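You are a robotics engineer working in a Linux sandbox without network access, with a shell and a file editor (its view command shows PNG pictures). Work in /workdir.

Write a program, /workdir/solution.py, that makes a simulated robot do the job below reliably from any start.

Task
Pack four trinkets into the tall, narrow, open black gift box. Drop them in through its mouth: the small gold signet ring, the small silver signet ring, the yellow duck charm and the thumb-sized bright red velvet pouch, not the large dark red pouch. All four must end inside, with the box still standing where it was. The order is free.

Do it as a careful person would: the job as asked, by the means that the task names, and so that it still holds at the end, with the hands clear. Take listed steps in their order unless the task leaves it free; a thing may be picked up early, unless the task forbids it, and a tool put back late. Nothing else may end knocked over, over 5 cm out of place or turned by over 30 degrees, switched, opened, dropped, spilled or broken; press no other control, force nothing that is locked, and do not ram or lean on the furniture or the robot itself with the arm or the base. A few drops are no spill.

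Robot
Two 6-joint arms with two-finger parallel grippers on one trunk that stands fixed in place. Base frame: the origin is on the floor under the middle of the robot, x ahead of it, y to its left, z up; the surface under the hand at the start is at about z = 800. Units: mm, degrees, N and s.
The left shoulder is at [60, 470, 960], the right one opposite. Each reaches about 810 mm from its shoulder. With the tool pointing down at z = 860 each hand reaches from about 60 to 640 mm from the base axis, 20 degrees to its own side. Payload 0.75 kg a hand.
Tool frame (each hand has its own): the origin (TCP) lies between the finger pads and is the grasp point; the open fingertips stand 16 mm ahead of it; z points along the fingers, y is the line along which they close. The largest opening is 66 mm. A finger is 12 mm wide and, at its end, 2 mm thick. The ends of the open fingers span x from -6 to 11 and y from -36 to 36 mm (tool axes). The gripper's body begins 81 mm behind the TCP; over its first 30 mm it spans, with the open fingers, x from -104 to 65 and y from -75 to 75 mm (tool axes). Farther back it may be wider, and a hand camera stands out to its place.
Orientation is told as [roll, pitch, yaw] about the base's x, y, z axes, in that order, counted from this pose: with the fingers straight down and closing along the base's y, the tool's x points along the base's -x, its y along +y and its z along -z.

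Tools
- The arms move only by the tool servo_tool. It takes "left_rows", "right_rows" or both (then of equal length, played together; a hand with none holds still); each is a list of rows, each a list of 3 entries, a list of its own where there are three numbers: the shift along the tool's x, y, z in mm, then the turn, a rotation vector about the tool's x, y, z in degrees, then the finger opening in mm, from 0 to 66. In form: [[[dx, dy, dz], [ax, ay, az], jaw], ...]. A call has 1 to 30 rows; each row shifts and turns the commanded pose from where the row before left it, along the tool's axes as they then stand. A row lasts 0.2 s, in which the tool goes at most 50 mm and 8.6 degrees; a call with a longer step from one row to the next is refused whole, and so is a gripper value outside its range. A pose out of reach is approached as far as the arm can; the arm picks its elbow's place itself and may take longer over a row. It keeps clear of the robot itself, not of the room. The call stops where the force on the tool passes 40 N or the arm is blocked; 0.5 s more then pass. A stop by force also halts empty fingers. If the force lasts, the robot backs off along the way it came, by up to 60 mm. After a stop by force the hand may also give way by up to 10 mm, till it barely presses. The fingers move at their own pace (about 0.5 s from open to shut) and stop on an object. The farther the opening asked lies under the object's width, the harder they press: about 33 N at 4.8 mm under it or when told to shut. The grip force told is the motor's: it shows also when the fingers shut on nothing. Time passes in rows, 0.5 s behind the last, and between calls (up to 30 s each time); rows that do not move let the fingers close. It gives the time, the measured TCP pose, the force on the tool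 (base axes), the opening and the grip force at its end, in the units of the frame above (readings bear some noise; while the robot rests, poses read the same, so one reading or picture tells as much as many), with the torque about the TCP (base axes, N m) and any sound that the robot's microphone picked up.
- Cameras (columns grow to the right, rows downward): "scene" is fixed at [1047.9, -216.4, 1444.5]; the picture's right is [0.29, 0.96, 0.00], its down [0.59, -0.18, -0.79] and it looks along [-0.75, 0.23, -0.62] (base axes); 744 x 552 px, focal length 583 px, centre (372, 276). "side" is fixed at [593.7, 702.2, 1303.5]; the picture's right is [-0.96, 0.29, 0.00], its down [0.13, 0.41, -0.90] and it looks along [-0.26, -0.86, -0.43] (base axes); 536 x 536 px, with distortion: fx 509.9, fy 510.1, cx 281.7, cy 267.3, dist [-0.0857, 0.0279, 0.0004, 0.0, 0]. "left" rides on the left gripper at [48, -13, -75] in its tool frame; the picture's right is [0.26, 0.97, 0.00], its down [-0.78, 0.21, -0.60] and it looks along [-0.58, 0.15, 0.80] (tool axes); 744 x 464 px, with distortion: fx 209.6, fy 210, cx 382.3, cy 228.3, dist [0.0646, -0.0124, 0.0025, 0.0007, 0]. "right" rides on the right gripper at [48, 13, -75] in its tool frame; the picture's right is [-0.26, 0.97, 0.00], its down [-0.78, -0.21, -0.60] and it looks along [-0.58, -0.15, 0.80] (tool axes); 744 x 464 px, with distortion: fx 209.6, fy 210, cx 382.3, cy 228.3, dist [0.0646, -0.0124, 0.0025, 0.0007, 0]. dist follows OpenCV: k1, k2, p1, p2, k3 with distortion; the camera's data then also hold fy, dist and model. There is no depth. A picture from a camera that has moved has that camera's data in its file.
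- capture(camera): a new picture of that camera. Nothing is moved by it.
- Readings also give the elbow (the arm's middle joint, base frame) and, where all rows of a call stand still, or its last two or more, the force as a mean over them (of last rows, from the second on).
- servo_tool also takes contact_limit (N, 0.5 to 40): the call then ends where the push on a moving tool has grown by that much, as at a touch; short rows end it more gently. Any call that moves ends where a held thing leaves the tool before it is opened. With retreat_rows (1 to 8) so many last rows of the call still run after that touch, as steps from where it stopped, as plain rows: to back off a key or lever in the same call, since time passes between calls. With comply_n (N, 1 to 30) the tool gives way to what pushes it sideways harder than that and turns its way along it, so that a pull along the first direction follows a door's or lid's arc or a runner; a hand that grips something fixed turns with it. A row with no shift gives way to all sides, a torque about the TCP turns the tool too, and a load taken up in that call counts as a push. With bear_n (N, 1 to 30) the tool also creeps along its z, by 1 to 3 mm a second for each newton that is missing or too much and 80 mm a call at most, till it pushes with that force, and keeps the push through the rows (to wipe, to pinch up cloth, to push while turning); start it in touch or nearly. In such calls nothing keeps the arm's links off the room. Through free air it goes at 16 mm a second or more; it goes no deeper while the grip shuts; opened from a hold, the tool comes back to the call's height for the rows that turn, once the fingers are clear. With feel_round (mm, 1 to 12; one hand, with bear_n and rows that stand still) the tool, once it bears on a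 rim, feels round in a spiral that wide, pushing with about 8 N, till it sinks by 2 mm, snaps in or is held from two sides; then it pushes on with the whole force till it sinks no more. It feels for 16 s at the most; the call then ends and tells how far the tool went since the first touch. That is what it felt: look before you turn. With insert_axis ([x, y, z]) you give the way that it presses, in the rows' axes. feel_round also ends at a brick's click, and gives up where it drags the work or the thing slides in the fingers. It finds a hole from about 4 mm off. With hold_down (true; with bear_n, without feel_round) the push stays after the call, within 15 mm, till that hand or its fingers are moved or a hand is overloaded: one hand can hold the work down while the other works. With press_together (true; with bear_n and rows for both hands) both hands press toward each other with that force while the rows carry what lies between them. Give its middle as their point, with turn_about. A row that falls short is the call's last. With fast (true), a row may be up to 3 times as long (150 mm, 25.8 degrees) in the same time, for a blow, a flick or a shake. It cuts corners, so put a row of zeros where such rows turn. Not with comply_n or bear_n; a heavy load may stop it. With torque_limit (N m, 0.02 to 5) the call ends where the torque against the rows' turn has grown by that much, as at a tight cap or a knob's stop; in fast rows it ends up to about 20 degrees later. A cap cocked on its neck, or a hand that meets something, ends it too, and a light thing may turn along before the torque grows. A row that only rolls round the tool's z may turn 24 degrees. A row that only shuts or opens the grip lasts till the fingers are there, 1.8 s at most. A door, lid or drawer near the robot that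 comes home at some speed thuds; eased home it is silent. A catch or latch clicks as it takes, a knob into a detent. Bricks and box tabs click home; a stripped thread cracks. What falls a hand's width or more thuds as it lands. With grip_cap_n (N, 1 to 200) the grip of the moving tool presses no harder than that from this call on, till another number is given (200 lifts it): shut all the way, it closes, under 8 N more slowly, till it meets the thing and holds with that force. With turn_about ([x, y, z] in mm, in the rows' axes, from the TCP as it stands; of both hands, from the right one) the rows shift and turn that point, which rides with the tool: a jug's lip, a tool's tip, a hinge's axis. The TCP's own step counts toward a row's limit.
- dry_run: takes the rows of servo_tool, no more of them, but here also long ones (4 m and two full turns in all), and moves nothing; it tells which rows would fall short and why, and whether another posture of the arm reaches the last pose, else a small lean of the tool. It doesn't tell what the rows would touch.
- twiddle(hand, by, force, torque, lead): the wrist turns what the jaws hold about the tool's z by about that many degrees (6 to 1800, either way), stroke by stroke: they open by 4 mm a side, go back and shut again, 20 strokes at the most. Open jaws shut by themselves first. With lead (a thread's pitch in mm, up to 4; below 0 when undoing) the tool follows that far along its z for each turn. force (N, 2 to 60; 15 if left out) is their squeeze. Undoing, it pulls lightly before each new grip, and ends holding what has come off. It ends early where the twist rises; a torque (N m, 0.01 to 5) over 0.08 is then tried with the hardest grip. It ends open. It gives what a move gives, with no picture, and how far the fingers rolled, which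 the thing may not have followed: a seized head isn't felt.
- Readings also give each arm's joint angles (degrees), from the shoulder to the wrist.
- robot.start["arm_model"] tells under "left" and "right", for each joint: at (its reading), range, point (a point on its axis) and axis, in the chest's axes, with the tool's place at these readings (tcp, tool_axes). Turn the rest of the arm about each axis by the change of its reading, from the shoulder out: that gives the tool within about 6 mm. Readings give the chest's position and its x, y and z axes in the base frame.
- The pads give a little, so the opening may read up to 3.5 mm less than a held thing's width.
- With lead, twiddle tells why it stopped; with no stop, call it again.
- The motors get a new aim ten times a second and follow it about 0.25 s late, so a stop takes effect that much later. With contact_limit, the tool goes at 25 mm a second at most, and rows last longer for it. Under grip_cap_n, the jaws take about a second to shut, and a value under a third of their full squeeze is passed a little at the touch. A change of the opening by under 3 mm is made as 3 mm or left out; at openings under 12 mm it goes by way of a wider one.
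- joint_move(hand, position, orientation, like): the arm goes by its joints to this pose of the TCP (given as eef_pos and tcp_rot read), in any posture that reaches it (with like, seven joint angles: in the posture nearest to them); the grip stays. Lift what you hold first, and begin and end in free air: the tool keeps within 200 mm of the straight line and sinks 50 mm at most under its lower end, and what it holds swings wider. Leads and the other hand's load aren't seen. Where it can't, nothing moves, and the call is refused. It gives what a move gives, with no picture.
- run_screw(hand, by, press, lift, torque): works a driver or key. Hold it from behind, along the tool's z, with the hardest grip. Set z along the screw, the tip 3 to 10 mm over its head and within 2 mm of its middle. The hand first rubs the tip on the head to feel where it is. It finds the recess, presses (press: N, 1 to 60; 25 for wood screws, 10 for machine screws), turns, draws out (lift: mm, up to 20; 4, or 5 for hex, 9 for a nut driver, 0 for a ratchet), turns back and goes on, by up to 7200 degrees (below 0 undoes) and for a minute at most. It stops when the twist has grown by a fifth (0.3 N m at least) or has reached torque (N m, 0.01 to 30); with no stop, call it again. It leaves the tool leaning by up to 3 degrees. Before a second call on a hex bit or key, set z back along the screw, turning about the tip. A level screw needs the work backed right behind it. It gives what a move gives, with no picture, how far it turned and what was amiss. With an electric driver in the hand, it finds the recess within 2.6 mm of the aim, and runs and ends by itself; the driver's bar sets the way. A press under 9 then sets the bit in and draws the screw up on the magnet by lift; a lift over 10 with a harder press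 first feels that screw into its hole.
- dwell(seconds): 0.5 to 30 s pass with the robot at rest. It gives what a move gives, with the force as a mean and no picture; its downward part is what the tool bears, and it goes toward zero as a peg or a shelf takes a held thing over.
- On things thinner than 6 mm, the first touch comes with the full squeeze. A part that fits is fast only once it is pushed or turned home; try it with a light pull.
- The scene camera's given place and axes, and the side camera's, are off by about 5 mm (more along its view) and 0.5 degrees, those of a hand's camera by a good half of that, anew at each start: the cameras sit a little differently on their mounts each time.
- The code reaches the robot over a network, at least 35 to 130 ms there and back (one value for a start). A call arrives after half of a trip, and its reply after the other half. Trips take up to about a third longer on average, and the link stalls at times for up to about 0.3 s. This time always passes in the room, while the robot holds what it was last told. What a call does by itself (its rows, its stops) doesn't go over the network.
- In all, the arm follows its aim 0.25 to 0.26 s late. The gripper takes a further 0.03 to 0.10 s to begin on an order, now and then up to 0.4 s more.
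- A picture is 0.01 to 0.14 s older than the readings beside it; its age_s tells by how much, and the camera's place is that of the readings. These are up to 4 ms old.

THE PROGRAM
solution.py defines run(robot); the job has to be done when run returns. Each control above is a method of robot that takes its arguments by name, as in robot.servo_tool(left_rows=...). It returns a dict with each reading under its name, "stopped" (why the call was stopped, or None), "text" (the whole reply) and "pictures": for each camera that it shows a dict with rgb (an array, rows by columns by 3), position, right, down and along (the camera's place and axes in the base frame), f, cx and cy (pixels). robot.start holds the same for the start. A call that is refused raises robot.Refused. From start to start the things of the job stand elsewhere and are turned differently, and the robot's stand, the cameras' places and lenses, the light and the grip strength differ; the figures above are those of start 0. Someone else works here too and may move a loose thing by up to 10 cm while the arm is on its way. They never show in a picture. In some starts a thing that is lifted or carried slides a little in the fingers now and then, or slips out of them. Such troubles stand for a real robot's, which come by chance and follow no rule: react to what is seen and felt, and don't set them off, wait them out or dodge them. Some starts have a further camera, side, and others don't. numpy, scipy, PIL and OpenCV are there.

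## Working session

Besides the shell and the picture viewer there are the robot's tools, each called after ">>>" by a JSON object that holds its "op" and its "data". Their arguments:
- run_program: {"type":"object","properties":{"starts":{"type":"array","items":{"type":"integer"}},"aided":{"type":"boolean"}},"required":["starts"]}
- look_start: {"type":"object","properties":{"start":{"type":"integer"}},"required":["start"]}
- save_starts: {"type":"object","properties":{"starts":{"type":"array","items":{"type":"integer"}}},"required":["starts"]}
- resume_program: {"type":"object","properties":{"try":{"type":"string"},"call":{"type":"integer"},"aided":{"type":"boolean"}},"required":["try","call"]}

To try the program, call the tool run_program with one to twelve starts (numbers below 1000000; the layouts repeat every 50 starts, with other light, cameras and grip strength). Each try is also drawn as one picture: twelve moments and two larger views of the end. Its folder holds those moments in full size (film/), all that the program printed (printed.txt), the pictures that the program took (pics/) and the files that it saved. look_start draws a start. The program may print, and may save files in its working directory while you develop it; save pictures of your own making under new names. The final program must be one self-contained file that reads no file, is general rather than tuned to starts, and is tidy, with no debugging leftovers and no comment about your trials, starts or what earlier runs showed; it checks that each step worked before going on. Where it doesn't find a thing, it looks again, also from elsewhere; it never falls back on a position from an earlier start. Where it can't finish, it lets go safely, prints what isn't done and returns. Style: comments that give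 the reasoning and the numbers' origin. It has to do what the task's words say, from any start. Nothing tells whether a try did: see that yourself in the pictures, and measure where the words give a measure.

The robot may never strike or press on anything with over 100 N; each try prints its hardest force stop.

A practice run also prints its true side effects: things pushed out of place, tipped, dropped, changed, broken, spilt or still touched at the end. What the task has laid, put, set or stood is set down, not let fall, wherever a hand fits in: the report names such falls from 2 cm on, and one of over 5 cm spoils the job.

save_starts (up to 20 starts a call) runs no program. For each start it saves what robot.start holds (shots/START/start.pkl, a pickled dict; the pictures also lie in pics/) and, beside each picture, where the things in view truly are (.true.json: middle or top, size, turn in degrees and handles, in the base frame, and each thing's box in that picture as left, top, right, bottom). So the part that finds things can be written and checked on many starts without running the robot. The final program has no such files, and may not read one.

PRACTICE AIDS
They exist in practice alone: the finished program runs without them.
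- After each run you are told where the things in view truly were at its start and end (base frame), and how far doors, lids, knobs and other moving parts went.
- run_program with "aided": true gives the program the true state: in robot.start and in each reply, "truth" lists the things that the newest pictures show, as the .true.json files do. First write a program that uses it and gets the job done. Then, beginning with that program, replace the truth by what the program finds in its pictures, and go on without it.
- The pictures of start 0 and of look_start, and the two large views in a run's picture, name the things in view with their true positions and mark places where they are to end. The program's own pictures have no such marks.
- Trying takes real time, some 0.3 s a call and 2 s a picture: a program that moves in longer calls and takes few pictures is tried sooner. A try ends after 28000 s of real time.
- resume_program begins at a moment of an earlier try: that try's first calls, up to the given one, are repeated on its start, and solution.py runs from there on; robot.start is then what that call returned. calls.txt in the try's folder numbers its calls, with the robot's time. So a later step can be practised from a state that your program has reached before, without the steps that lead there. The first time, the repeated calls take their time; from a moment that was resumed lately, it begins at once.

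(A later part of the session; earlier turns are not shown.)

View /workdir/view/scene_0.jpg

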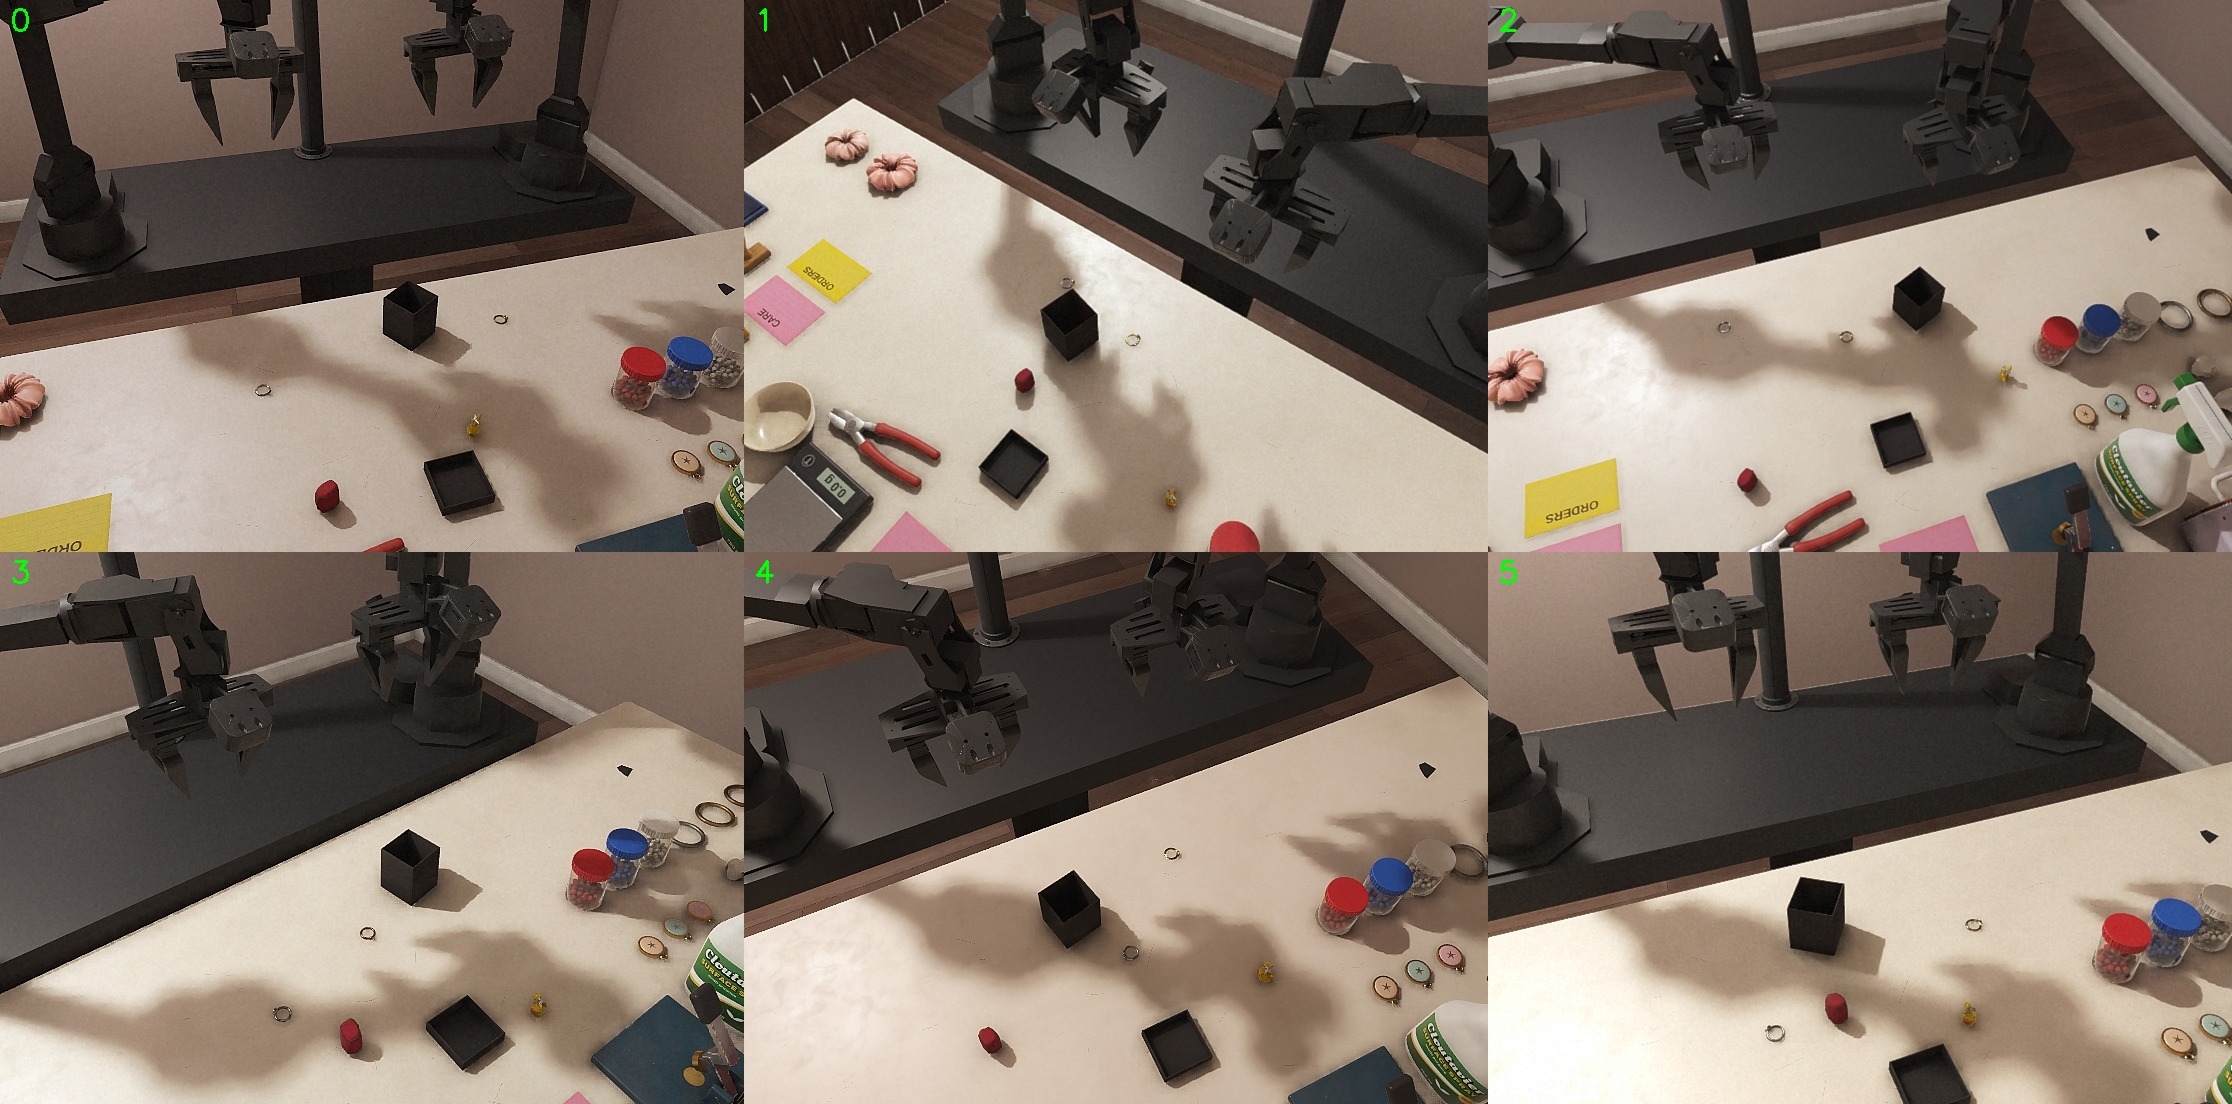

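```bash
cd /workdir; python3 - <<'E'
import cv2,numpy as np
def sheet(name,ss,cam,cols=3):
    ims=[]
    for s in ss:
        im=cv2.imread(f'shots/{s}/pics/000_{cam}.png')
        cv2.putText(im,str(s),(10,30),0,1,(0,255,0),2); ims.append(im)
    while len(ims)%cols: ims.append(ims[0]*0)
    cv2.imwrite(f'view/{name}.jpg',np.vstack([np.hstack(ims[i:i+cols]) for i in range(0,len(ims),cols)]),[1,92])
sheet('a',[12,16,20,27,7,35],'scene')
sheet('b',[1,2,12,16,20,27],'side')
E
```

```text
(no output)
```

View /workdir/view/a.jpg

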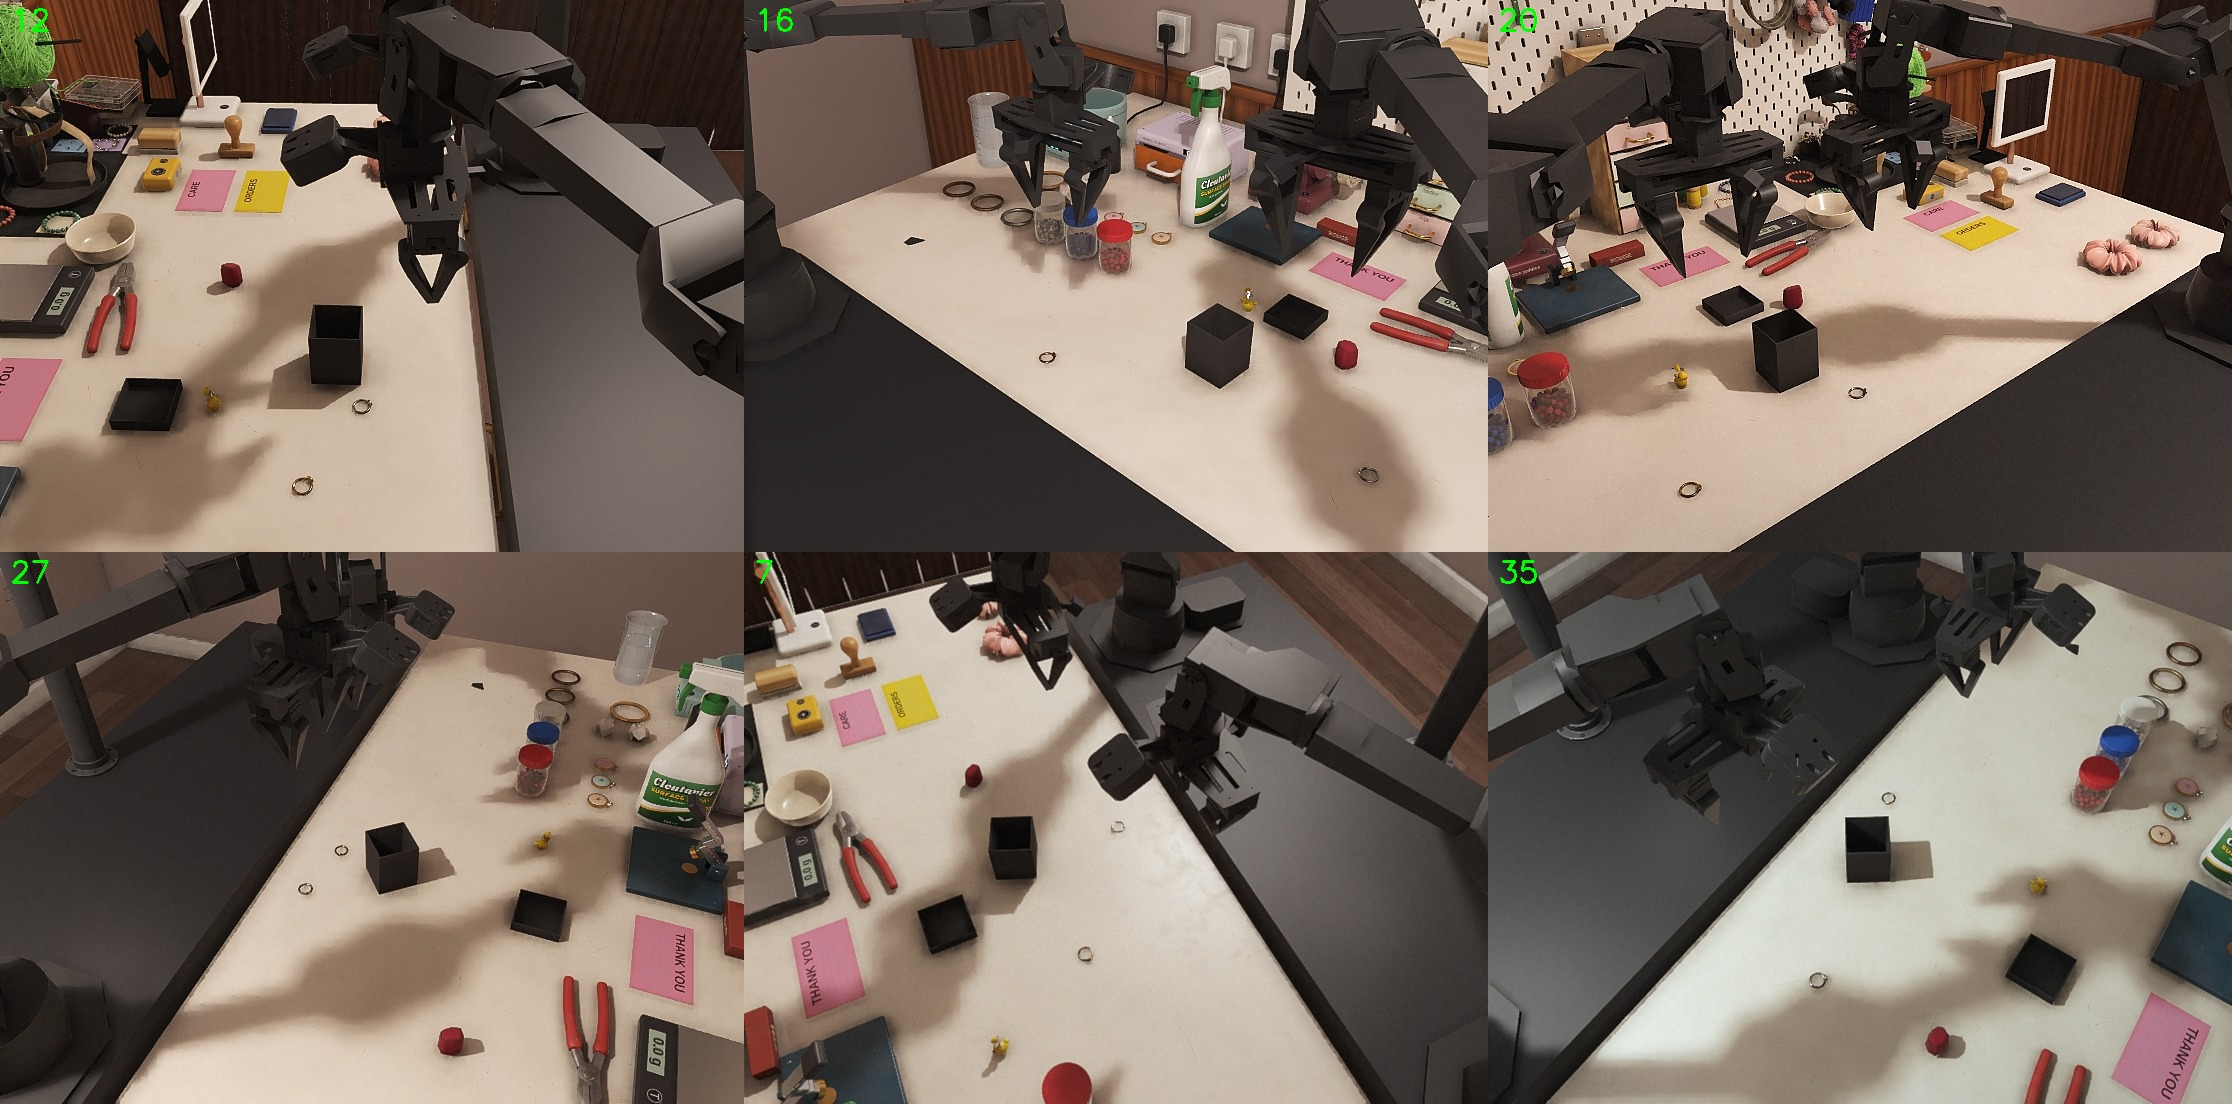

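View /workdir/view/b.jpg

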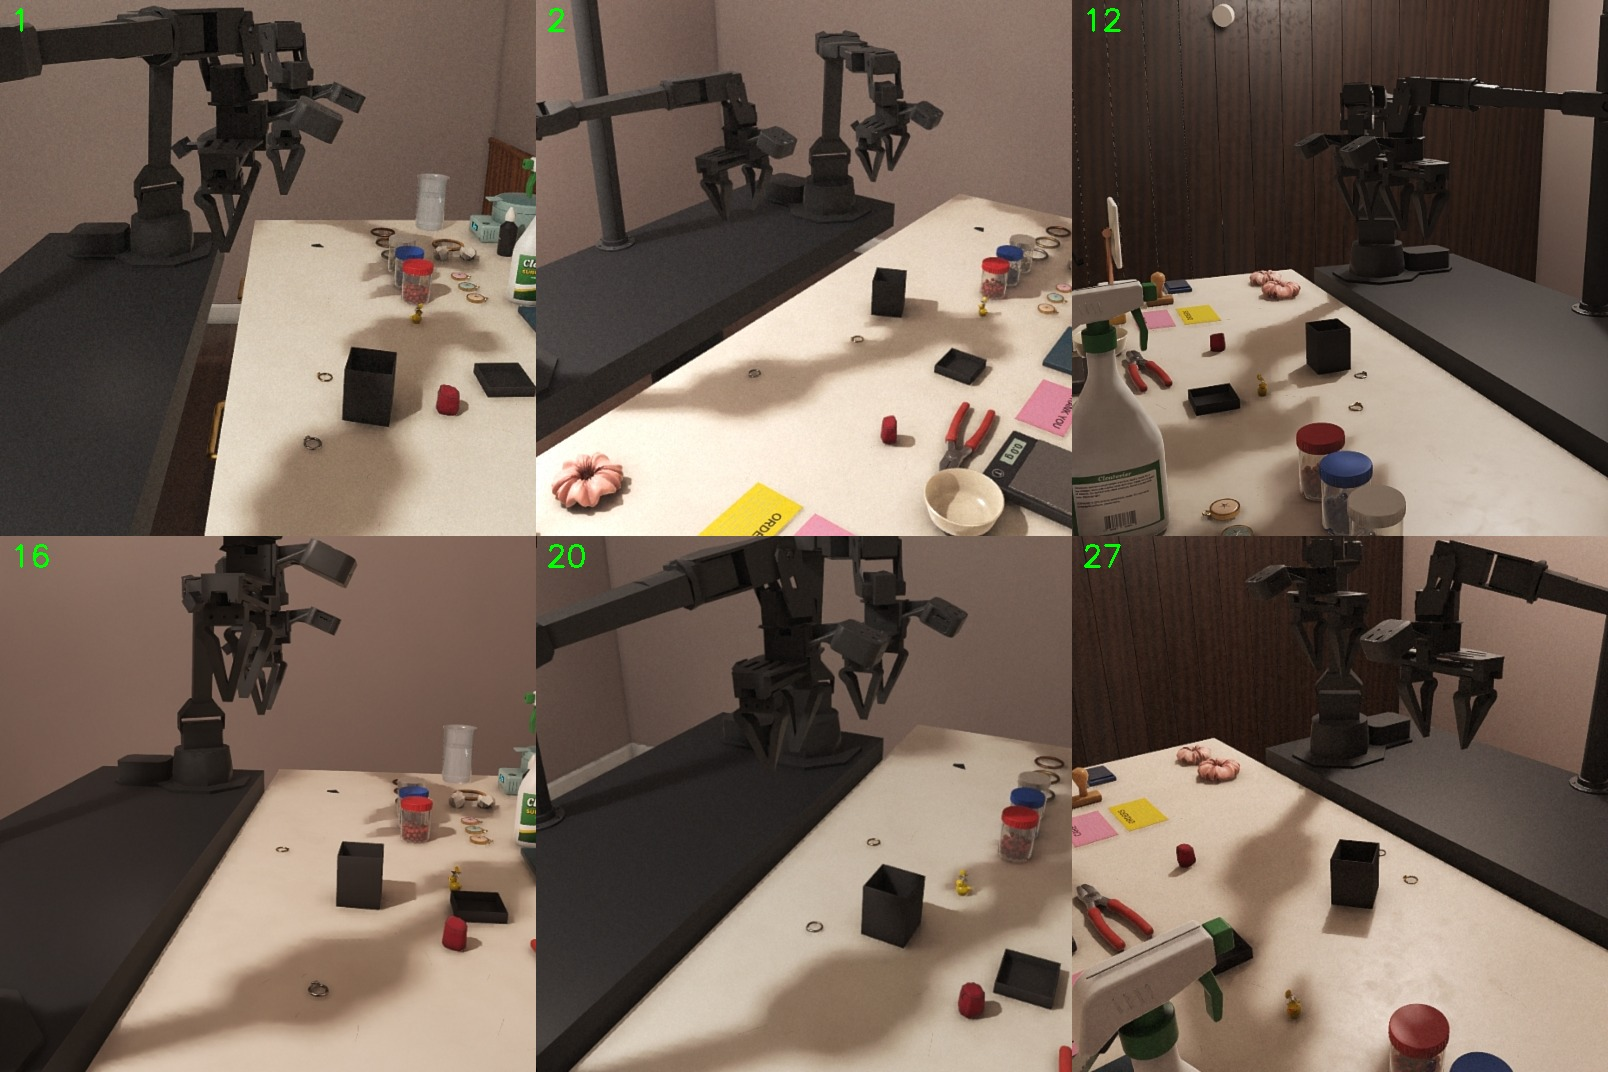

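```bash
cd /workdir; cat > solution.py <<'E'
import numpy as np, pickle
from scipy.spatial.transform import Rotation as Rot
R0=np.diag([-1.,1,-1])
def rmat(rpy): return Rot.from_euler('xyz',rpy,degrees=True).as_matrix()@R0
LOG=[]
def run(robot):
    st=robot.start
    print(st.keys()); print(st['truth'])
    last=dict(st)
    cmd={h:(np.array(st[h+'_eef_pos']),rmat(st[h+'_tcp_rot'])) for h in('left','right')}
    def log(tag,r):
        LOG.append((tag,{k:(v if k!='pictures' else {c:{a:b for a,b in p.items() if a!='rgb'} for c,p in v.items()}) for k,v in r.items()}))
    def go(h,p,R,jaw,step=25,**kw):
        p0,Ra=cmd[h]; p=np.array(p,float)
        rv=Rot.from_matrix(Ra.T@R).as_rotvec(degrees=True)
        n=int(max(1,np.ceil(np.linalg.norm(p-p0)/step),np.ceil(np.linalg.norm(rv)/8)))
        rows=[];Rc=Ra
        for i in range(n):
            rows.append([list(map(float,Rc.T@(p-p0)/n)),list(map(float,rv/n)),jaw]); Rc=Rc@Rot.from_rotvec(rv/n,degrees=True).as_matrix()
        r=robot.servo_tool(**{h+'_rows':rows},**kw); cmd[h]=(p,R); log('go',r)
        print(h,'cmd',p.round(1),'got',r[h+'_eef_pos'],r[h+'_tcp_rot'],'F',r[h+'_wrist_force'],r[h+'_opening'],r['clock'],r['stopped'],list(r.get('pictures',{})))
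        return r
    def cap(c):
        r=robot.capture(camera=c); log('cap',r); return r
    T={}
    for t in st['truth'] if isinstance(st['truth'],list) else st['truth']['things']:
        T.setdefault(t['name'],[]).append(t)
    r=go('right',[465,-209,950],rmat([0,0,0]),66); print(r['text']); print(r.keys())
    r=cap('right'); print(r['text']); print(r.keys()); print(r['truth'])
    r=robot.dwell(seconds=1); print(r['text'])
    go('right',[465,-209,950],rmat([0,0,0]),66)
    go('right',[465,-209,950],rmat([0,0,0]),66)
    for z in(900,870,850,835):
        go('right',[465,-209,z],rmat([0,0,0]),45); cap('right')
    cap('scene'); cap('side')
    go('right',[465,-209,950],rmat([0,0,0]),66)
    go('right',[661,-159,950],rmat([0,0,0]),66);cap('right')
    go('right',[661,-159,880],rmat([0,0,0]),66);cap('right');cap('scene')
    go('right',[661,-159,950],rmat([0,0,0]),66)
    go('right',[405,-100,950],rmat([0,0,0]),66);cap('right')
    go('right',[350,-250,1050],rmat([0,0,0]),66)
    go('left',[405,30,980],rmat([0,0,0]),66);cap('left')
    go('left',[405,30,920],rmat([0,0,0]),25);cap('left')
    go('left',[613,49,950],rmat([0,0,0]),66);cap('left')
    go('left',[613,49,880],rmat([0,0,0]),66);cap('left')
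    go('left',[613,49,950],rmat([0,0,0]),66)
    pickle.dump(LOG,open('log.pkl','wb'))
E
```

```text
(no output)
```

>>> {"op": "run_program", "data": {"starts": [0], "aided": true}}

```text
start 0: the program ran to its end; ended at 29 s after 34 calls; force stops 0; side effects: none; picture: runs/003_start0/film.png
truly, at the start (base frame, mm): signet ring middle [417.0, 185.0, 803.0], turned 95.0 degrees; tall gift box middle [405.0, 30.0, 838.0], turned -58.0 degrees; signet ring middle [465.0, -209.0, 803.0], turned 43.0 degrees; duck charm middle [613.0, 49.0, 817.0], turned -46.0 degrees; velvet bead pouch middle [661.0, -159.0, 818.0], turned -69.0 degrees
truly, at the end (base frame, mm): signet ring middle [417.0, 185.0, 803.0], turned 95.0 degrees; tall gift box middle [405.0, 30.0, 838.0], turned -58.0 degrees; signet ring middle [465.0, -209.0, 803.0], turned 43.0 degrees; duck charm middle [613.0, 49.0, 817.0], turned -46.0 degrees; velvet bead pouch middle [661.0, -159.0, 818.0], turned -69.0 degrees; wide shallow drawer middle [493.0, 11.0, 698.0], slid to 0.0 (shut 0.0, open 360.0); tall gift box lid middle [680.0, 0.0, 808.0], turned -90.0 degrees; red jar lid middle [615.0, 290.0, 867.0], turned -90.0 degrees; red bead jar middle [615.0, 290.0, 835.0], turned -90.0 degrees; blue jar lid middle [615.0, 365.0, 867.0], turned -90.0 degrees; blue bead jar middle [615.0, 365.0, 835.0], turned -90.0 degrees; big satin scrunchie middle [400.0, -550.0, 815.0], turned -90.0 degrees; pliers middle [758.0, -172.0, 808.0], turned -82.0 degrees; resin pendant middle [730.0, 290.0, 803.0], turned 0.0 degrees; index card middle [845.0, -10.0, 801.0], turned -90.0 degrees; resin pendant middle [730.0, 345.0, 803.0], turned 0.0 degrees
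truly, parts that move: wide shallow drawer slides from 0 (shut) to 360 (open) mm: 0 at the start, 0 to 0 on the way, 0 at the end; tare key slides from 0 (shut) to 2 (open) mm: -0 at the start, -0 to -0 on the way, -0 at the end; counter plus key slides from 0 (shut) to 2 (open) mm: -0 at the start, -0 to -0 on the way, -0 at the end; right top drawer slides from 0 (shut) to 360 (open) mm: 0 at the start, 0 to 0 on the way, 0 at the end
4.07, -7.23, 6.74]
left_ft_torque: [0.26, 0.08, 0.05]
left_opening: 66.0
left_gripper_force: 0.0
left_joint angles: [59.6, 9.3, 0.0, 67.2, 0.0, 104.0, 59.5]
left_elbow: [114.1, 378.1, 1246.0]
right_eef_pos: [460.7, -210.3, 951.7]
right_tcp_rot: [0.2, 0.2, -0.2]
right_wrist_force: [-12.2, -6.2, -0.3]
right_mean force: [-14.41, -8.53, -1.71]
right_ft_torque: [-0.28, 0.25, -0.02]
right_opening: 66.0
right_gripper_force: 0.2
right_joint angles: [32.8, 25.4, 0.0, 75.0, 0.3, 79.7, 32.9]
right_elbow: [213.0, -371.0, 1206.0]
chest position: [0.2, -0.1, 959.9]
chest axes: [[1.0, 0.0, 0.0], [0.0, 1.0, 0.0], [0.0, 0.0, 1.0]]
right cmd [ 465. -209.  950.] got [460.8, -210.2, 951.8] [0.2, 0.2, -0.2] F [-11.7, -7.2, -1.2] 66.0 5.0 None []
right cmd [ 465. -209.  950.] got [461.0, -210.2, 951.8] [0.3, 0.1, -0.2] F [-10.5, -6.1, -0.8] 66.0 5.7 None []
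right cmd [ 465. -209.  900.] got [465.2, -206.8, 906.9] [0.7, -0.3, -0.2] F [1.7, 2.2, 5.5] 45.1 6.7 None []
right cmd [ 465. -209.  870.] got [465.1, -206.9, 877.2] [0.7, -0.3, -0.2] F [3.0, 2.8, 6.0] 45.1 7.7 None []
right cmd [ 465. -209.  850.] got [466.3, -206.6, 858.5] [0.7, -0.3, -0.2] F [3.3, 1.8, 6.2] 45.1 8.6 None []
right cmd [ 465. -209.  835.] got [467.5, -205.7, 844.8] [0.7, -0.3, -0.2] F [1.5, 1.2, 4.7] 45.1 9.4 None []
right cmd [ 465. -209.  950.] got [461.2, -210.8, 935.2] [-0.6, 1.7, -0.2] F [-0.2, 0.4, -8.2] 66.0 11.2 None []
right cmd [ 661. -159.  950.] got [556.8, -183.9, 953.0] [0.5, 0.0, -0.3] F [-19.5, -9.8, -4.1] 66.0 12.8 None []
right cmd [ 661. -159.  880.] got [555.5, -185.0, 862.2] [-0.4, 1.6, -0.3] F [28.1, 16.6, -0.5] 66.0 14.0 None []
right cmd [ 661. -159.  950.] got [557.0, -184.6, 950.0] [0.5, -0.1, -0.2] F [-23.9, -13.5, -4.8] 66.0 15.3 None []
right cmd [ 405. -100.  950.] got [303.8, -124.4, 941.1] [-1.0, 1.0, 0.2] F [11.1, 15.4, 0.5] 66.0 18.1 None []
right cmd [ 350. -250. 1050.] got [250.9, -273.7, 1046.1] [0.0, 0.2, 0.1] F [7.6, 9.3, 3.1] 66.0 20.3 None []
left cmd [405.  30. 980.] got [404.4, 28.2, 985.3] [-0.3, -0.3, 0.0] F [-16.6, 20.8, -7.1] 66.0 22.7 None []
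left cmd [405.  30. 920.] got [405.6, 27.5, 904.6] [1.2, 1.0, 0.0] F [21.7, -28.0, 1.4] 24.9 23.9 None []
left cmd [613.  49. 950.] got [443.2, 34.5, 919.0] [0.8, 1.0, 0.1] F [-4.3, 4.4, 0.0] 66.0 25.9 None []
left cmd [613.  49. 880.] got [443.8, 32.3, 836.9] [1.2, 1.4, 0.1] F [26.6, -27.9, -2.6] 66.0 27.2 None []
left cmd [613.  49. 950.] got [444.0, 31.7, 920.8] [0.1, 0.3, -0.1] F [-9.0, 10.2, -0.2] 66.0 28.5 None []
```

```bash
cd /workdir; ls runs/003_start0 runs/003_start0/pics; cat runs/003_start0/calls.txt | cut -c1-200 | head -40; head -c 3500 runs/003_start0/printed.txt; python3 - <<'E'
import pickle
L=pickle.load(open('/workdir/runs/003_start0/log.pkl','rb'))
for i,(t,r) in enumerate(L):
    ex=[l for l in r['text'].split('\n') if not l.startswith(('left_','right_','chest','clock'))]
    print(i,t,ex, r.get('right_joint angles'),r.get('left_joint angles'))
E
```

```text
runs/003_start0:
calls.txt
film
film.png
log.pkl
pics
printed.txt
solution.py

runs/003_start0/pics:
000_left.json
000_left.png
000_right.json
000_right.png
000_scene.json
000_scene.png
000_side.json
000_side.png
002_right.json
002_right.png
008_right.json
008_right.png
010_right.json
010_right.png
012_right.json
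012_right.png
014_right.json
014_right.png
015_scene.json
015_scene.png
016_side.json
016_side.png
019_right.json
019_right.png
021_right.json
021_right.png
022_scene.json
022_scene.png
025_right.json
025_right.png
029_left.json
029_left.png
031_left.json
031_left.png
034_left.json
034_left.png
036_left.json
036_left.png
1 2.6 s servo_tool
2 2.6 s capture
3 4.2 s dwell
4 5.0 s servo_tool
5 5.7 s servo_tool
6 6.7 s servo_tool
7 6.8 s capture
8 7.7 s servo_tool
9 7.8 s capture
10 8.6 s servo_tool
11 8.6 s capture
12 9.4 s servo_tool
13 9.5 s capture
14 9.5 s capture
15 9.6 s capture
16 11.2 s servo_tool
17 12.8 s servo_tool
18 12.8 s capture
19 14.0 s servo_tool
20 14.0 s capture
21 14.1 s capture
22 15.3 s servo_tool
23 18.1 s servo_tool
24 18.1 s capture
25 20.3 s servo_tool
26 22.7 s servo_tool
27 22.7 s capture
28 23.9 s servo_tool
29 23.9 s capture
30 25.9 s servo_tool
31 26.0 s capture
32 27.2 s servo_tool
33 27.2 s capture
34 28.5 s servo_tool
dict_keys(['stopped', 'text', 'clock', 'left_eef_pos', 'left_tcp_rot', 'left_wrist_force', 'left_ft_torque', 'left_opening', 'left_gripper_force', 'left_joint angles', 'left_elbow', 'right_eef_pos', 'right_tcp_rot', 'right_wrist_force', 'right_ft_torque', 'right_opening', 'right_gripper_force', 'right_joint angles', 'right_elbow', 'chest position', 'chest axes', 'truth', 'pictures', 'arm_model'])
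[{'name': 'signet ring', 'centre': [417.0, 185.0, 803.0], 'size': [24.0, 22.0, 6.0], 'yaw': 95.0, 'tilt': 0, 'foot_top_z': [800.0, 806.0]}, {'name': 'tall gift box', 'centre': [405.0, 30.0, 838.0], 'size': [60.0, 60.0, 75.0], 'yaw': -58.0, 'tilt': 0, 'foot_top_z': [800.0, 875.0]}, {'name': 'signet ring', 'centre': [465.0, -209.0, 803.0], 'size': [24.0, 22.0, 6.0], 'yaw': 43.0, 'tilt': 0, 'foot_top_z': [800.0, 806.0]}, {'name': 'duck charm', 'centre': [613.0, 49.0, 817.0], 'size': [19.0, 16.0, 34.0], 'yaw': -46.0, 'tilt': 0, 'foot_top_z': [800.0, 834.0]}, {'name': 'velvet bead pouch', 'centre': [661.0, -159.0, 818.0], 'size': [27.0, 23.0, 37.0], 'yaw': -69.0, 'tilt': 0, 'foot_top_z': [800.0, 837.0]}]
right cmd [ 465. -209.  950.] got [459.8, -210.8, 951.9] [0.1, 0.3, -0.2] F [-15.7, -9.5, -2.7] 66.0 2.6 None []
clock: 2.6
left_eef_pos: [261.1, 127.4, 1117.0]
left_tcp_rot: [0.4, 0.2, -0.1]
left_wrist_force: [4.7, -8.2, 6.6]
left_ft_torque: [0.25, 0.11, 0.0]
left_opening: 66.0
left_gripper_force: 0.0
left_joint angles: [59.6, 9.3, 0.0, 67.2, 0.0, 104.0, 59.5]
left_elbow: [114.1, 378.1, 1246.0]
right_eef_pos: [459.8, -210.8, 951.9]
right_tcp_rot: [0.1, 0.3, -0.2]
right_wrist_force: [-15.7, -9.5, -2.7]
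right_ft_torque: [-0.27, 0.23, -0.01]
right_opening: 66.0
right_gripper_force: 0.1
right_joint angles: [32.8, 25.3, 0.0, 75.1, 0.3, 79.8, 32.9]
right_elbow: [213.0, -371.0, 1206.0]
right joints allow a turn about the tool's z of: [140.0, -200.0]
chest position: [0.2, -0.1, 959.9]
chest axes: [[1.0, 0.0, 0.0], [0.0, 1.0, 0.0], [0.0, 0.0, 1.0]]
dict_keys(['stopped', 'text', 'clock', 'left_eef_pos', 'left_tcp_rot', 'left_wrist_force', 'left_ft_torque', 'left_opening', 'left_gripper_force', 'left_joint angles', 'left_elbow', 'right_eef_pos', 'right_tcp_rot', 'right_wrist_force', 'right_ft_torque', 'right_opening', 'right_gripper_force', 'right_joint angles', 'right_elbow', "right joints allow a turn about the tool's z of", 'chest position', 'chest axes', 'truth', 'pictures'])
taken
dict_keys(['stopped', 'text', 'taken', 'truth', 'pictures'])
[{'name': 'signet ring', 'centre': [417.0, 185.0, 803.0], 'size': [24.0, 22.0, 6.0], 'yaw': 95.0, 'tilt': 0, 'foot_top_z': [800.0, 806.0]}, {'name': 'tall gift box', 'centre': [405.0, 30.0, 838.0], 'size': [60.0, 60.0, 75.0], 'yaw': -58.0, 'tilt': 0, 'foot_top_z': [800.0, 875.0]}, {'name': 'signet ring', 'centre': [465.0, -209.0, 803.0], 'size': [24.0, 22.0, 6.0], 'yaw': 43.0, 'tilt': 0, 'foot_top_z': [800.0, 806.0]}, {'name': 'duck charm', 'centre': [613.0, 49.0, 817.0], 'size': [19.0, 16.0, 34.0], 'yaw': -46.0, 'tilt': 0, 'foot_top_z': [800.0, 834.0]}, {'name': 'velvet bead pouch', 'centre': [661.0, -159.0, 818.0], 'size': [27.0, 23.0, 37.0], 'yaw': -69.0, 'tilt': 0, 'foot_top_z': [800.0, 837.0]}, {'name': 'pliers', 'centre': [758.0, -172.0, 808.0], 'size': [173.0, 40.0, 16.0], 'yaw': -82.0, 'tilt': 1, 'foot_top_z': [798.0, 817.0], 'handles': [[759.0, -131.0, 807.0]]}, {'name': 'tall gift box lid', 'centre': [680.0, 0.0, 808.0], 'size':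 [66.0, 66.0, 16.0], 'yaw': -90.0, 'tilt': 0, 'foot_top_z': [800.0, 816.0]}, {'na0 go ["right joints allow a turn about the tool's z of: [140.0, -200.0]"] [32.8, 25.3, 0.0, 75.1, 0.3, 79.8, 32.9] [59.6, 9.3, 0.0, 67.2, 0.0, 104.0, 59.5]
1 cap ['taken'] None None
2 go ["right joints allow a turn about the tool's z of: [140.0, -200.0]"] [32.8, 25.4, 0.0, 75.0, 0.3, 79.7, 32.9] [59.6, 9.3, 0.0, 67.3, 0.0, 104.0, 59.5]
3 go ["right joints allow a turn about the tool's z of: [140.0, -200.0]"] [32.8, 25.4, 0.0, 75.0, 0.3, 79.7, 32.9] [59.6, 9.3, 0.0, 67.3, 0.0, 104.0, 59.5]
4 go ["right joints allow a turn about the tool's z of: [140.0, -200.0]"] [32.8, 28.2, 0.0, 79.1, 0.5, 72.0, 32.9] [59.6, 9.3, 0.0, 67.3, 0.0, 104.0, 59.5]
5 cap ['taken'] None None
6 go ["right joints allow a turn about the tool's z of: [140.0, -200.0]"] [32.8, 30.2, 0.0, 81.7, 0.5, 67.4, 32.8] [59.6, 9.3, 0.0, 67.3, 0.0, 104.0, 59.5]
7 cap ['taken'] None None
8 go ["right joints allow a turn about the tool's z of: [140.0, -200.0]"] [32.8, 31.9, 0.0, 82.7, 0.5, 64.7, 32.7] [59.6, 9.3, 0.0, 67.3, 0.0, 104.0, 59.5]
9 cap ['taken'] None None
10 go ["right joints allow a turn about the tool's z of: [140.0, -200.0]"] [32.8, 33.4, 0.0, 83.0, 0.5, 63.0, 32.7] [59.6, 9.2, 0.0, 67.3, 0.0, 104.0, 59.5]
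11 cap ['taken'] None None
12 cap ['taken'] None None
13 cap ['taken'] None None
14 go ["right joints allow a turn about the tool's z of: [140.0, -200.0]"] [32.7, 27.4, 0.0, 75.0, 0.5, 79.4, 32.7] [59.6, 9.2, 0.0, 67.4, 0.0, 103.9, 59.5]
15 go ['right hand out of reach, approached as far as the arm can: row 5 (row 5: the arm is stretched; short by 17.0 mm and 0.0 degrees)', "right joints allow a turn about the tool's z of: [140.0, -200.0]"] [29.8, 55.9, 0.0, 19.8, 0.5, 104.1, 30.1] [59.6, 9.2, 0.0, 67.4, 0.0, 103.9, 59.5]
16 cap ['taken'] None None
17 go ["right joints allow a turn about the tool's z of: [140.0, -200.0]"] [29.7, 54.4, 0.0, 40.4, 0.5, 87.0, 29.9] [59.6, 9.2, 0.0, 67.4, 0.0, 103.9, 59.5]
18 cap ['taken'] None None
19 cap ['taken'] None None
20 go ["right joints allow a turn about the tool's z of: [140.0, -200.0]"] [29.7, 54.8, 0.0, 22.6, 0.5, 102.3, 30.0] [59.6, 9.2, 0.0, 67.4, 0.0, 103.9, 59.5]
21 go ["right joints allow a turn about the tool's z of: [120.0, -230.0]"] [54.7, 16.4, 0.0, 91.2, 0.2, 73.9, 54.4] [59.6, 9.2, 0.0, 67.4, 0.0, 103.9, 59.5]
22 cap ['taken'] None None
23 go ["right joints allow a turn about the tool's z of: [130.0, -220.0]"] [45.7, -15.9, 0.0, 109.5, 0.2, 86.6, 45.5] [59.6, 9.2, 0.0, 67.5, 0.0, 103.9, 59.5]
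24 go ["left joints allow a turn about the tool's z of: [220.0, -120.0]"] [45.5, -16.1, 0.0, 109.6, 0.2, 86.8, 45.4] [52.0, 50.9, 0.0, 23.2, 0.0, 105.5, 52.0]
25 cap ['taken'] None None
26 go ["left joints allow a turn about the tool's z of: [220.0, -120.0]"] [45.5, -16.1, 0.0, 109.7, 0.2, 86.8, 45.4] [52.0, 49.5, 0.0, 41.5, 0.1, 90.5, 52.0]
27 cap ['taken'] None None
28 go ['left hand out of reach, approached as far as the arm can: row 2 (row 2: the arm is stretched; short by 6.0 mm and 0.0 degrees)', "left joints allow a turn about the tool's z of: [220.0, -120.0]"] [45.4, -16.2, 0.0, 109.7, 0.2, 86.8, 45.3] [48.5, 62.2, 0.0, 14.0, 0.3, 105.1, 48.6]
29 cap ['taken'] None None
30 go ["left joints allow a turn about the tool's z of: [220.0, -120.0]"] [45.4, -16.2, 0.0, 109.7, 0.2, 86.8, 45.3] [48.7, 59.9, 0.0, 34.4, 0.3, 87.6, 48.7]
31 cap ['taken'] None None
32 go ['left hand out of reach, approached as far as the arm can: row 3 (row 3: the arm is stretched; short by 5.0 mm and 0.0 degrees)', "left joints allow a turn about the tool's z of: [220.0, -120.0]"] [45.4, -16.2, 0.0, 109.8, 0.2, 86.8, 45.3] [48.7, 61.2, 0.0, 15.7, 0.2, 103.4, 48.6]
```

```bash
cd /workdir; cat > tools/sheet.py <<'E'
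import sys,cv2,numpy as np,os
def sheet(out,files,cols=3,crop=None,scale=1):
    ims=[]
    for f in files:
        im=cv2.imread(f) if isinstance(f,str) else f
        if crop: im=im[crop[1]:crop[3],crop[0]:crop[2]]
        if scale!=1: im=cv2.resize(im,None,fx=scale,fy=scale,interpolation=cv2.INTER_CUBIC if scale>1 else cv2.INTER_AREA)
        im=im.copy()
        if isinstance(f,str): cv2.putText(im,os.path.basename(f)[:-4],(4,16),0,.55,(0,255,0),2)
        ims.append(im)
    H=max(i.shape[0] for i in ims);W=max(i.shape[1] for i in ims)
    ims=[cv2.copyMakeBorder(i,0,H-i.shape[0],0,W-i.shape[1],0) for i in ims]
    while len(ims)%cols: ims.append(ims[0]*0)
    cv2.imwrite(out,np.vstack([np.hstack(ims[i:i+cols]) for i in range(0,len(ims),cols)]),[1,92])
if __name__=='__main__':
    sheet(sys.argv[1],sys.argv[3:],int(sys.argv[2]))
E
P=runs/003_start0/pics; python3 tools/sheet.py view/a.jpg 2 $P/002_right.png $P/010_right.png $P/014_right.png $P/021_right.png $P/029_left.png $P/031_left.png
```

```text
(no output)
```

View /workdir/view/a.jpg

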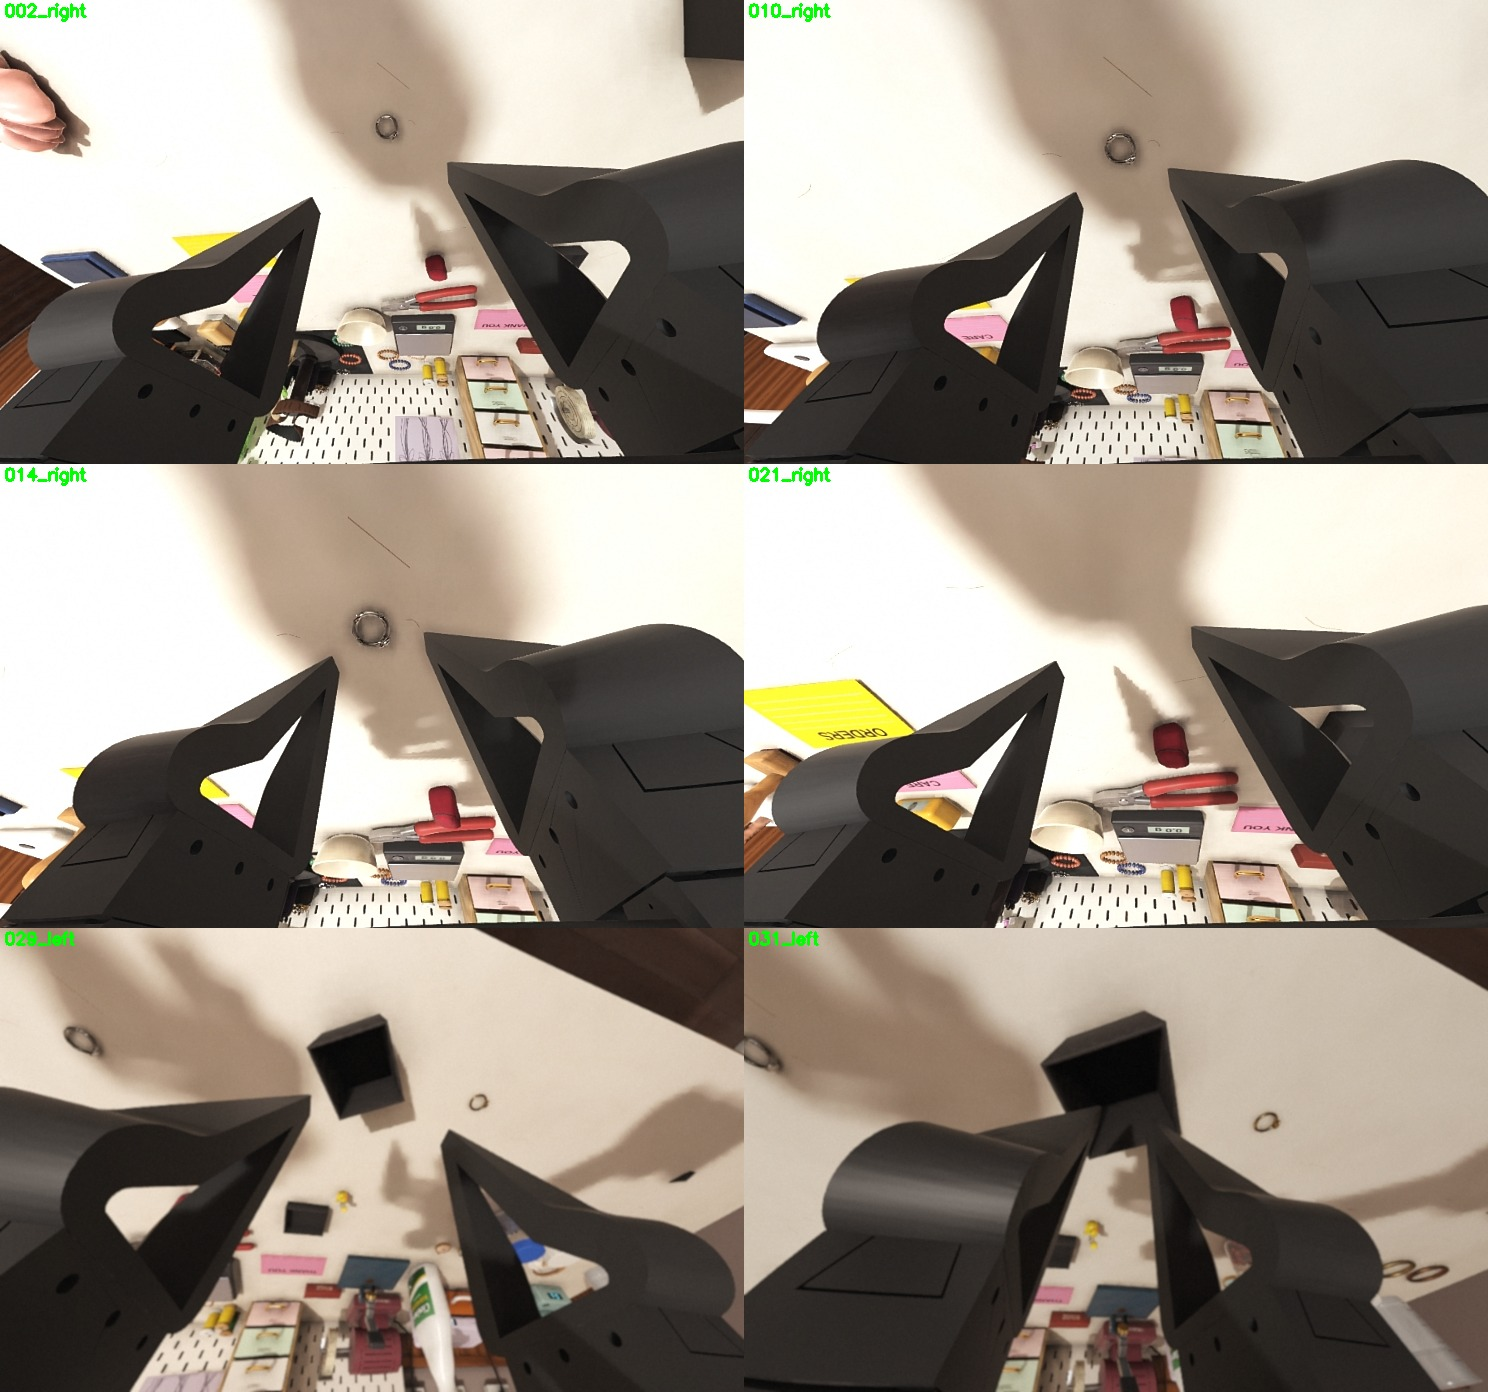

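```bash
cd /workdir; cat > tools/crops.py <<'E'
import pickle,json,cv2,numpy as np
rows={'signet ring':[], 'duck charm':[], 'velvet bead pouch':[]}
for s in range(40):
    im=cv2.imread(f'shots/{s}/pics/000_scene.png'); im=cv2.copyMakeBorder(im,30,30,30,30,0)
    for t in json.load(open(f'shots/{s}/pics/000_scene.true.json'))['things']:
        if t['name'] in rows:
            b=t['box']; cx,cy=(b[0]+b[2])//2+30,(b[1]+b[3])//2+30
            c=cv2.resize(im[cy-22:cy+22,cx-22:cx+22],(88,88),interpolation=cv2.INTER_CUBIC)
            cv2.putText(c,str(s),(1,10),0,.35,(255,0,0),1); rows[t['name']].append(c)
out=[]
for n,l in rows.items():
    print(n,len(l))
    while len(l)%20: l.append(l[0]*0)
    out+=[np.hstack(l[i:i+20]) for i in range(0,len(l),20)]
cv2.imwrite('view/a.png',np.vstack(out))
E
python3 tools/crops.py; python3 - <<'E'
import pickle
for s in range(0,40,3):
    P=pickle.load(open(f'/workdir/shots/{s}/start.pkl','rb'))['pictures']
    print(s,[(c,p['rgb'].shape[:2],p['f'],p['cx'],p['cy'],p.get('model'),None if 'dist' not in p else p['dist'][:2].tolist()) for c,p in P.items() if c!='right'])
E
```

```text
signet ring 80
duck charm 40
velvet bead pouch 40
0 [('scene', (552, 744), 583.1, 372.0, 276.0, None, None), ('left', (464, 744), 209.6, 382.3, 228.3, 'radial', [0.0646, -0.0124]), ('side', (536, 536), 509.9, 281.7, 267.3, 'radial', [-0.0857, 0.0279])]
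3 [('scene', (552, 744), 651.2, 372.0, 276.0, None, None), ('left', (464, 744), 209.6, 382.3, 228.3, 'radial', [0.0646, -0.0124]), ('side', (536, 536), 486.4, 281.7, 267.3, 'radial', [-0.0857, 0.0279])]
6 [('scene', (552, 744), 758.3, 372.0, 276.0, None, None), ('left', (464, 744), 209.6, 382.3, 228.3, 'radial', [0.0646, -0.0124]), ('side', (536, 536), 589.2, 281.7, 267.3, 'radial', [-0.0857, 0.0279])]
9 [('scene', (552, 744), 758.3, 372.0, 276.0, None, None), ('left', (464, 744), 209.6, 382.3, 228.3, 'radial', [0.0646, -0.0124]), ('side', (536, 536), 589.0, 281.7, 267.3, 'radial', [-0.0857, 0.0279])]
12 [('scene', (552, 744), 735.7, 372.0, 276.0, None, None), ('left', (464, 744), 209.6, 382.3, 228.3, 'radial', [0.0646, -0.0124]), ('side', (536, 536), 676.7, 281.7, 267.3, 'radial', [-0.0857, 0.0279])]
15 [('scene', (552, 744), 660.2, 372.0, 276.0, None, None), ('left', (464, 744), 209.6, 382.3, 228.3, 'radial', [0.0646, -0.0124]), ('side', (536, 536), 585.5, 281.7, 267.3, 'radial', [-0.0857, 0.0279])]
18 [('scene', (552, 744), 595.8, 372.0, 276.0, None, None), ('left', (464, 744), 209.6, 382.3, 228.3, 'radial', [0.0646, -0.0124]), ('side', (536, 536), 530.2, 281.7, 267.3, 'radial', [-0.0857, 0.0279])]
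21 [('scene', (552, 744), 740.0, 372.0, 276.0, None, None), ('left', (464, 744), 209.6, 382.3, 228.3, 'radial', [0.0646, -0.0124]), ('side', (536, 536), 676.7, 281.7, 267.3, 'radial', [-0.0857, 0.0279])]
24 [('scene', (552, 744), 673.3, 372.0, 276.0, None, None), ('left', (464, 744), 209.6, 382.3, 228.3, 'radial', [0.0646, -0.0124]), ('side', (536, 536), 676.7, 281.7, 267.3, 'radial', [-0.0857, 0.0279])]
27 [('scene', (552, 744), 638.1, 372.0, 276.0, None, None), ('left', (464, 744), 209.6, 382.3, 228.3, 'radial', [0.0646, -0.0124]), ('side', (536, 536), 569.1, 281.7, 267.3, 'radial', [-0.0857, 0.0279])]
30 [('scene', (552, 744), 758.3, 372.0, 276.0, None, None), ('left', (464, 744), 209.6, 382.3, 228.3, 'radial', [0.0646, -0.0124]), ('side', (536, 536), 623.3, 281.7, 267.3, 'radial', [-0.0857, 0.0279])]
33 [('scene', (552, 744), 596.8, 372.0, 276.0, None, None), ('left', (464, 744), 209.6, 382.3, 228.3, 'radial', [0.0646, -0.0124]), ('side', (536, 536), 501.5, 281.7, 267.3, 'radial', [-0.0857, 0.0279])]
36 [('scene', (552, 744), 631.5, 372.0, 276.0, None, None), ('left', (464, 744), 209.6, 382.3, 228.3, 'radial', [0.0646, -0.0124]), ('side', (536, 536), 676.7, 281.7, 267.3, 'radial', [-0.0857, 0.0279])]
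39 [('scene', (552, 744), 734.8, 372.0, 276.0, None, None), ('left', (464, 744), 209.6, 382.3, 228.3, 'radial', [0.0646, -0.0124]), ('side', (536, 536), 605.7, 281.7, 267.3, 'radial', [-0.0857, 0.0279])]
```

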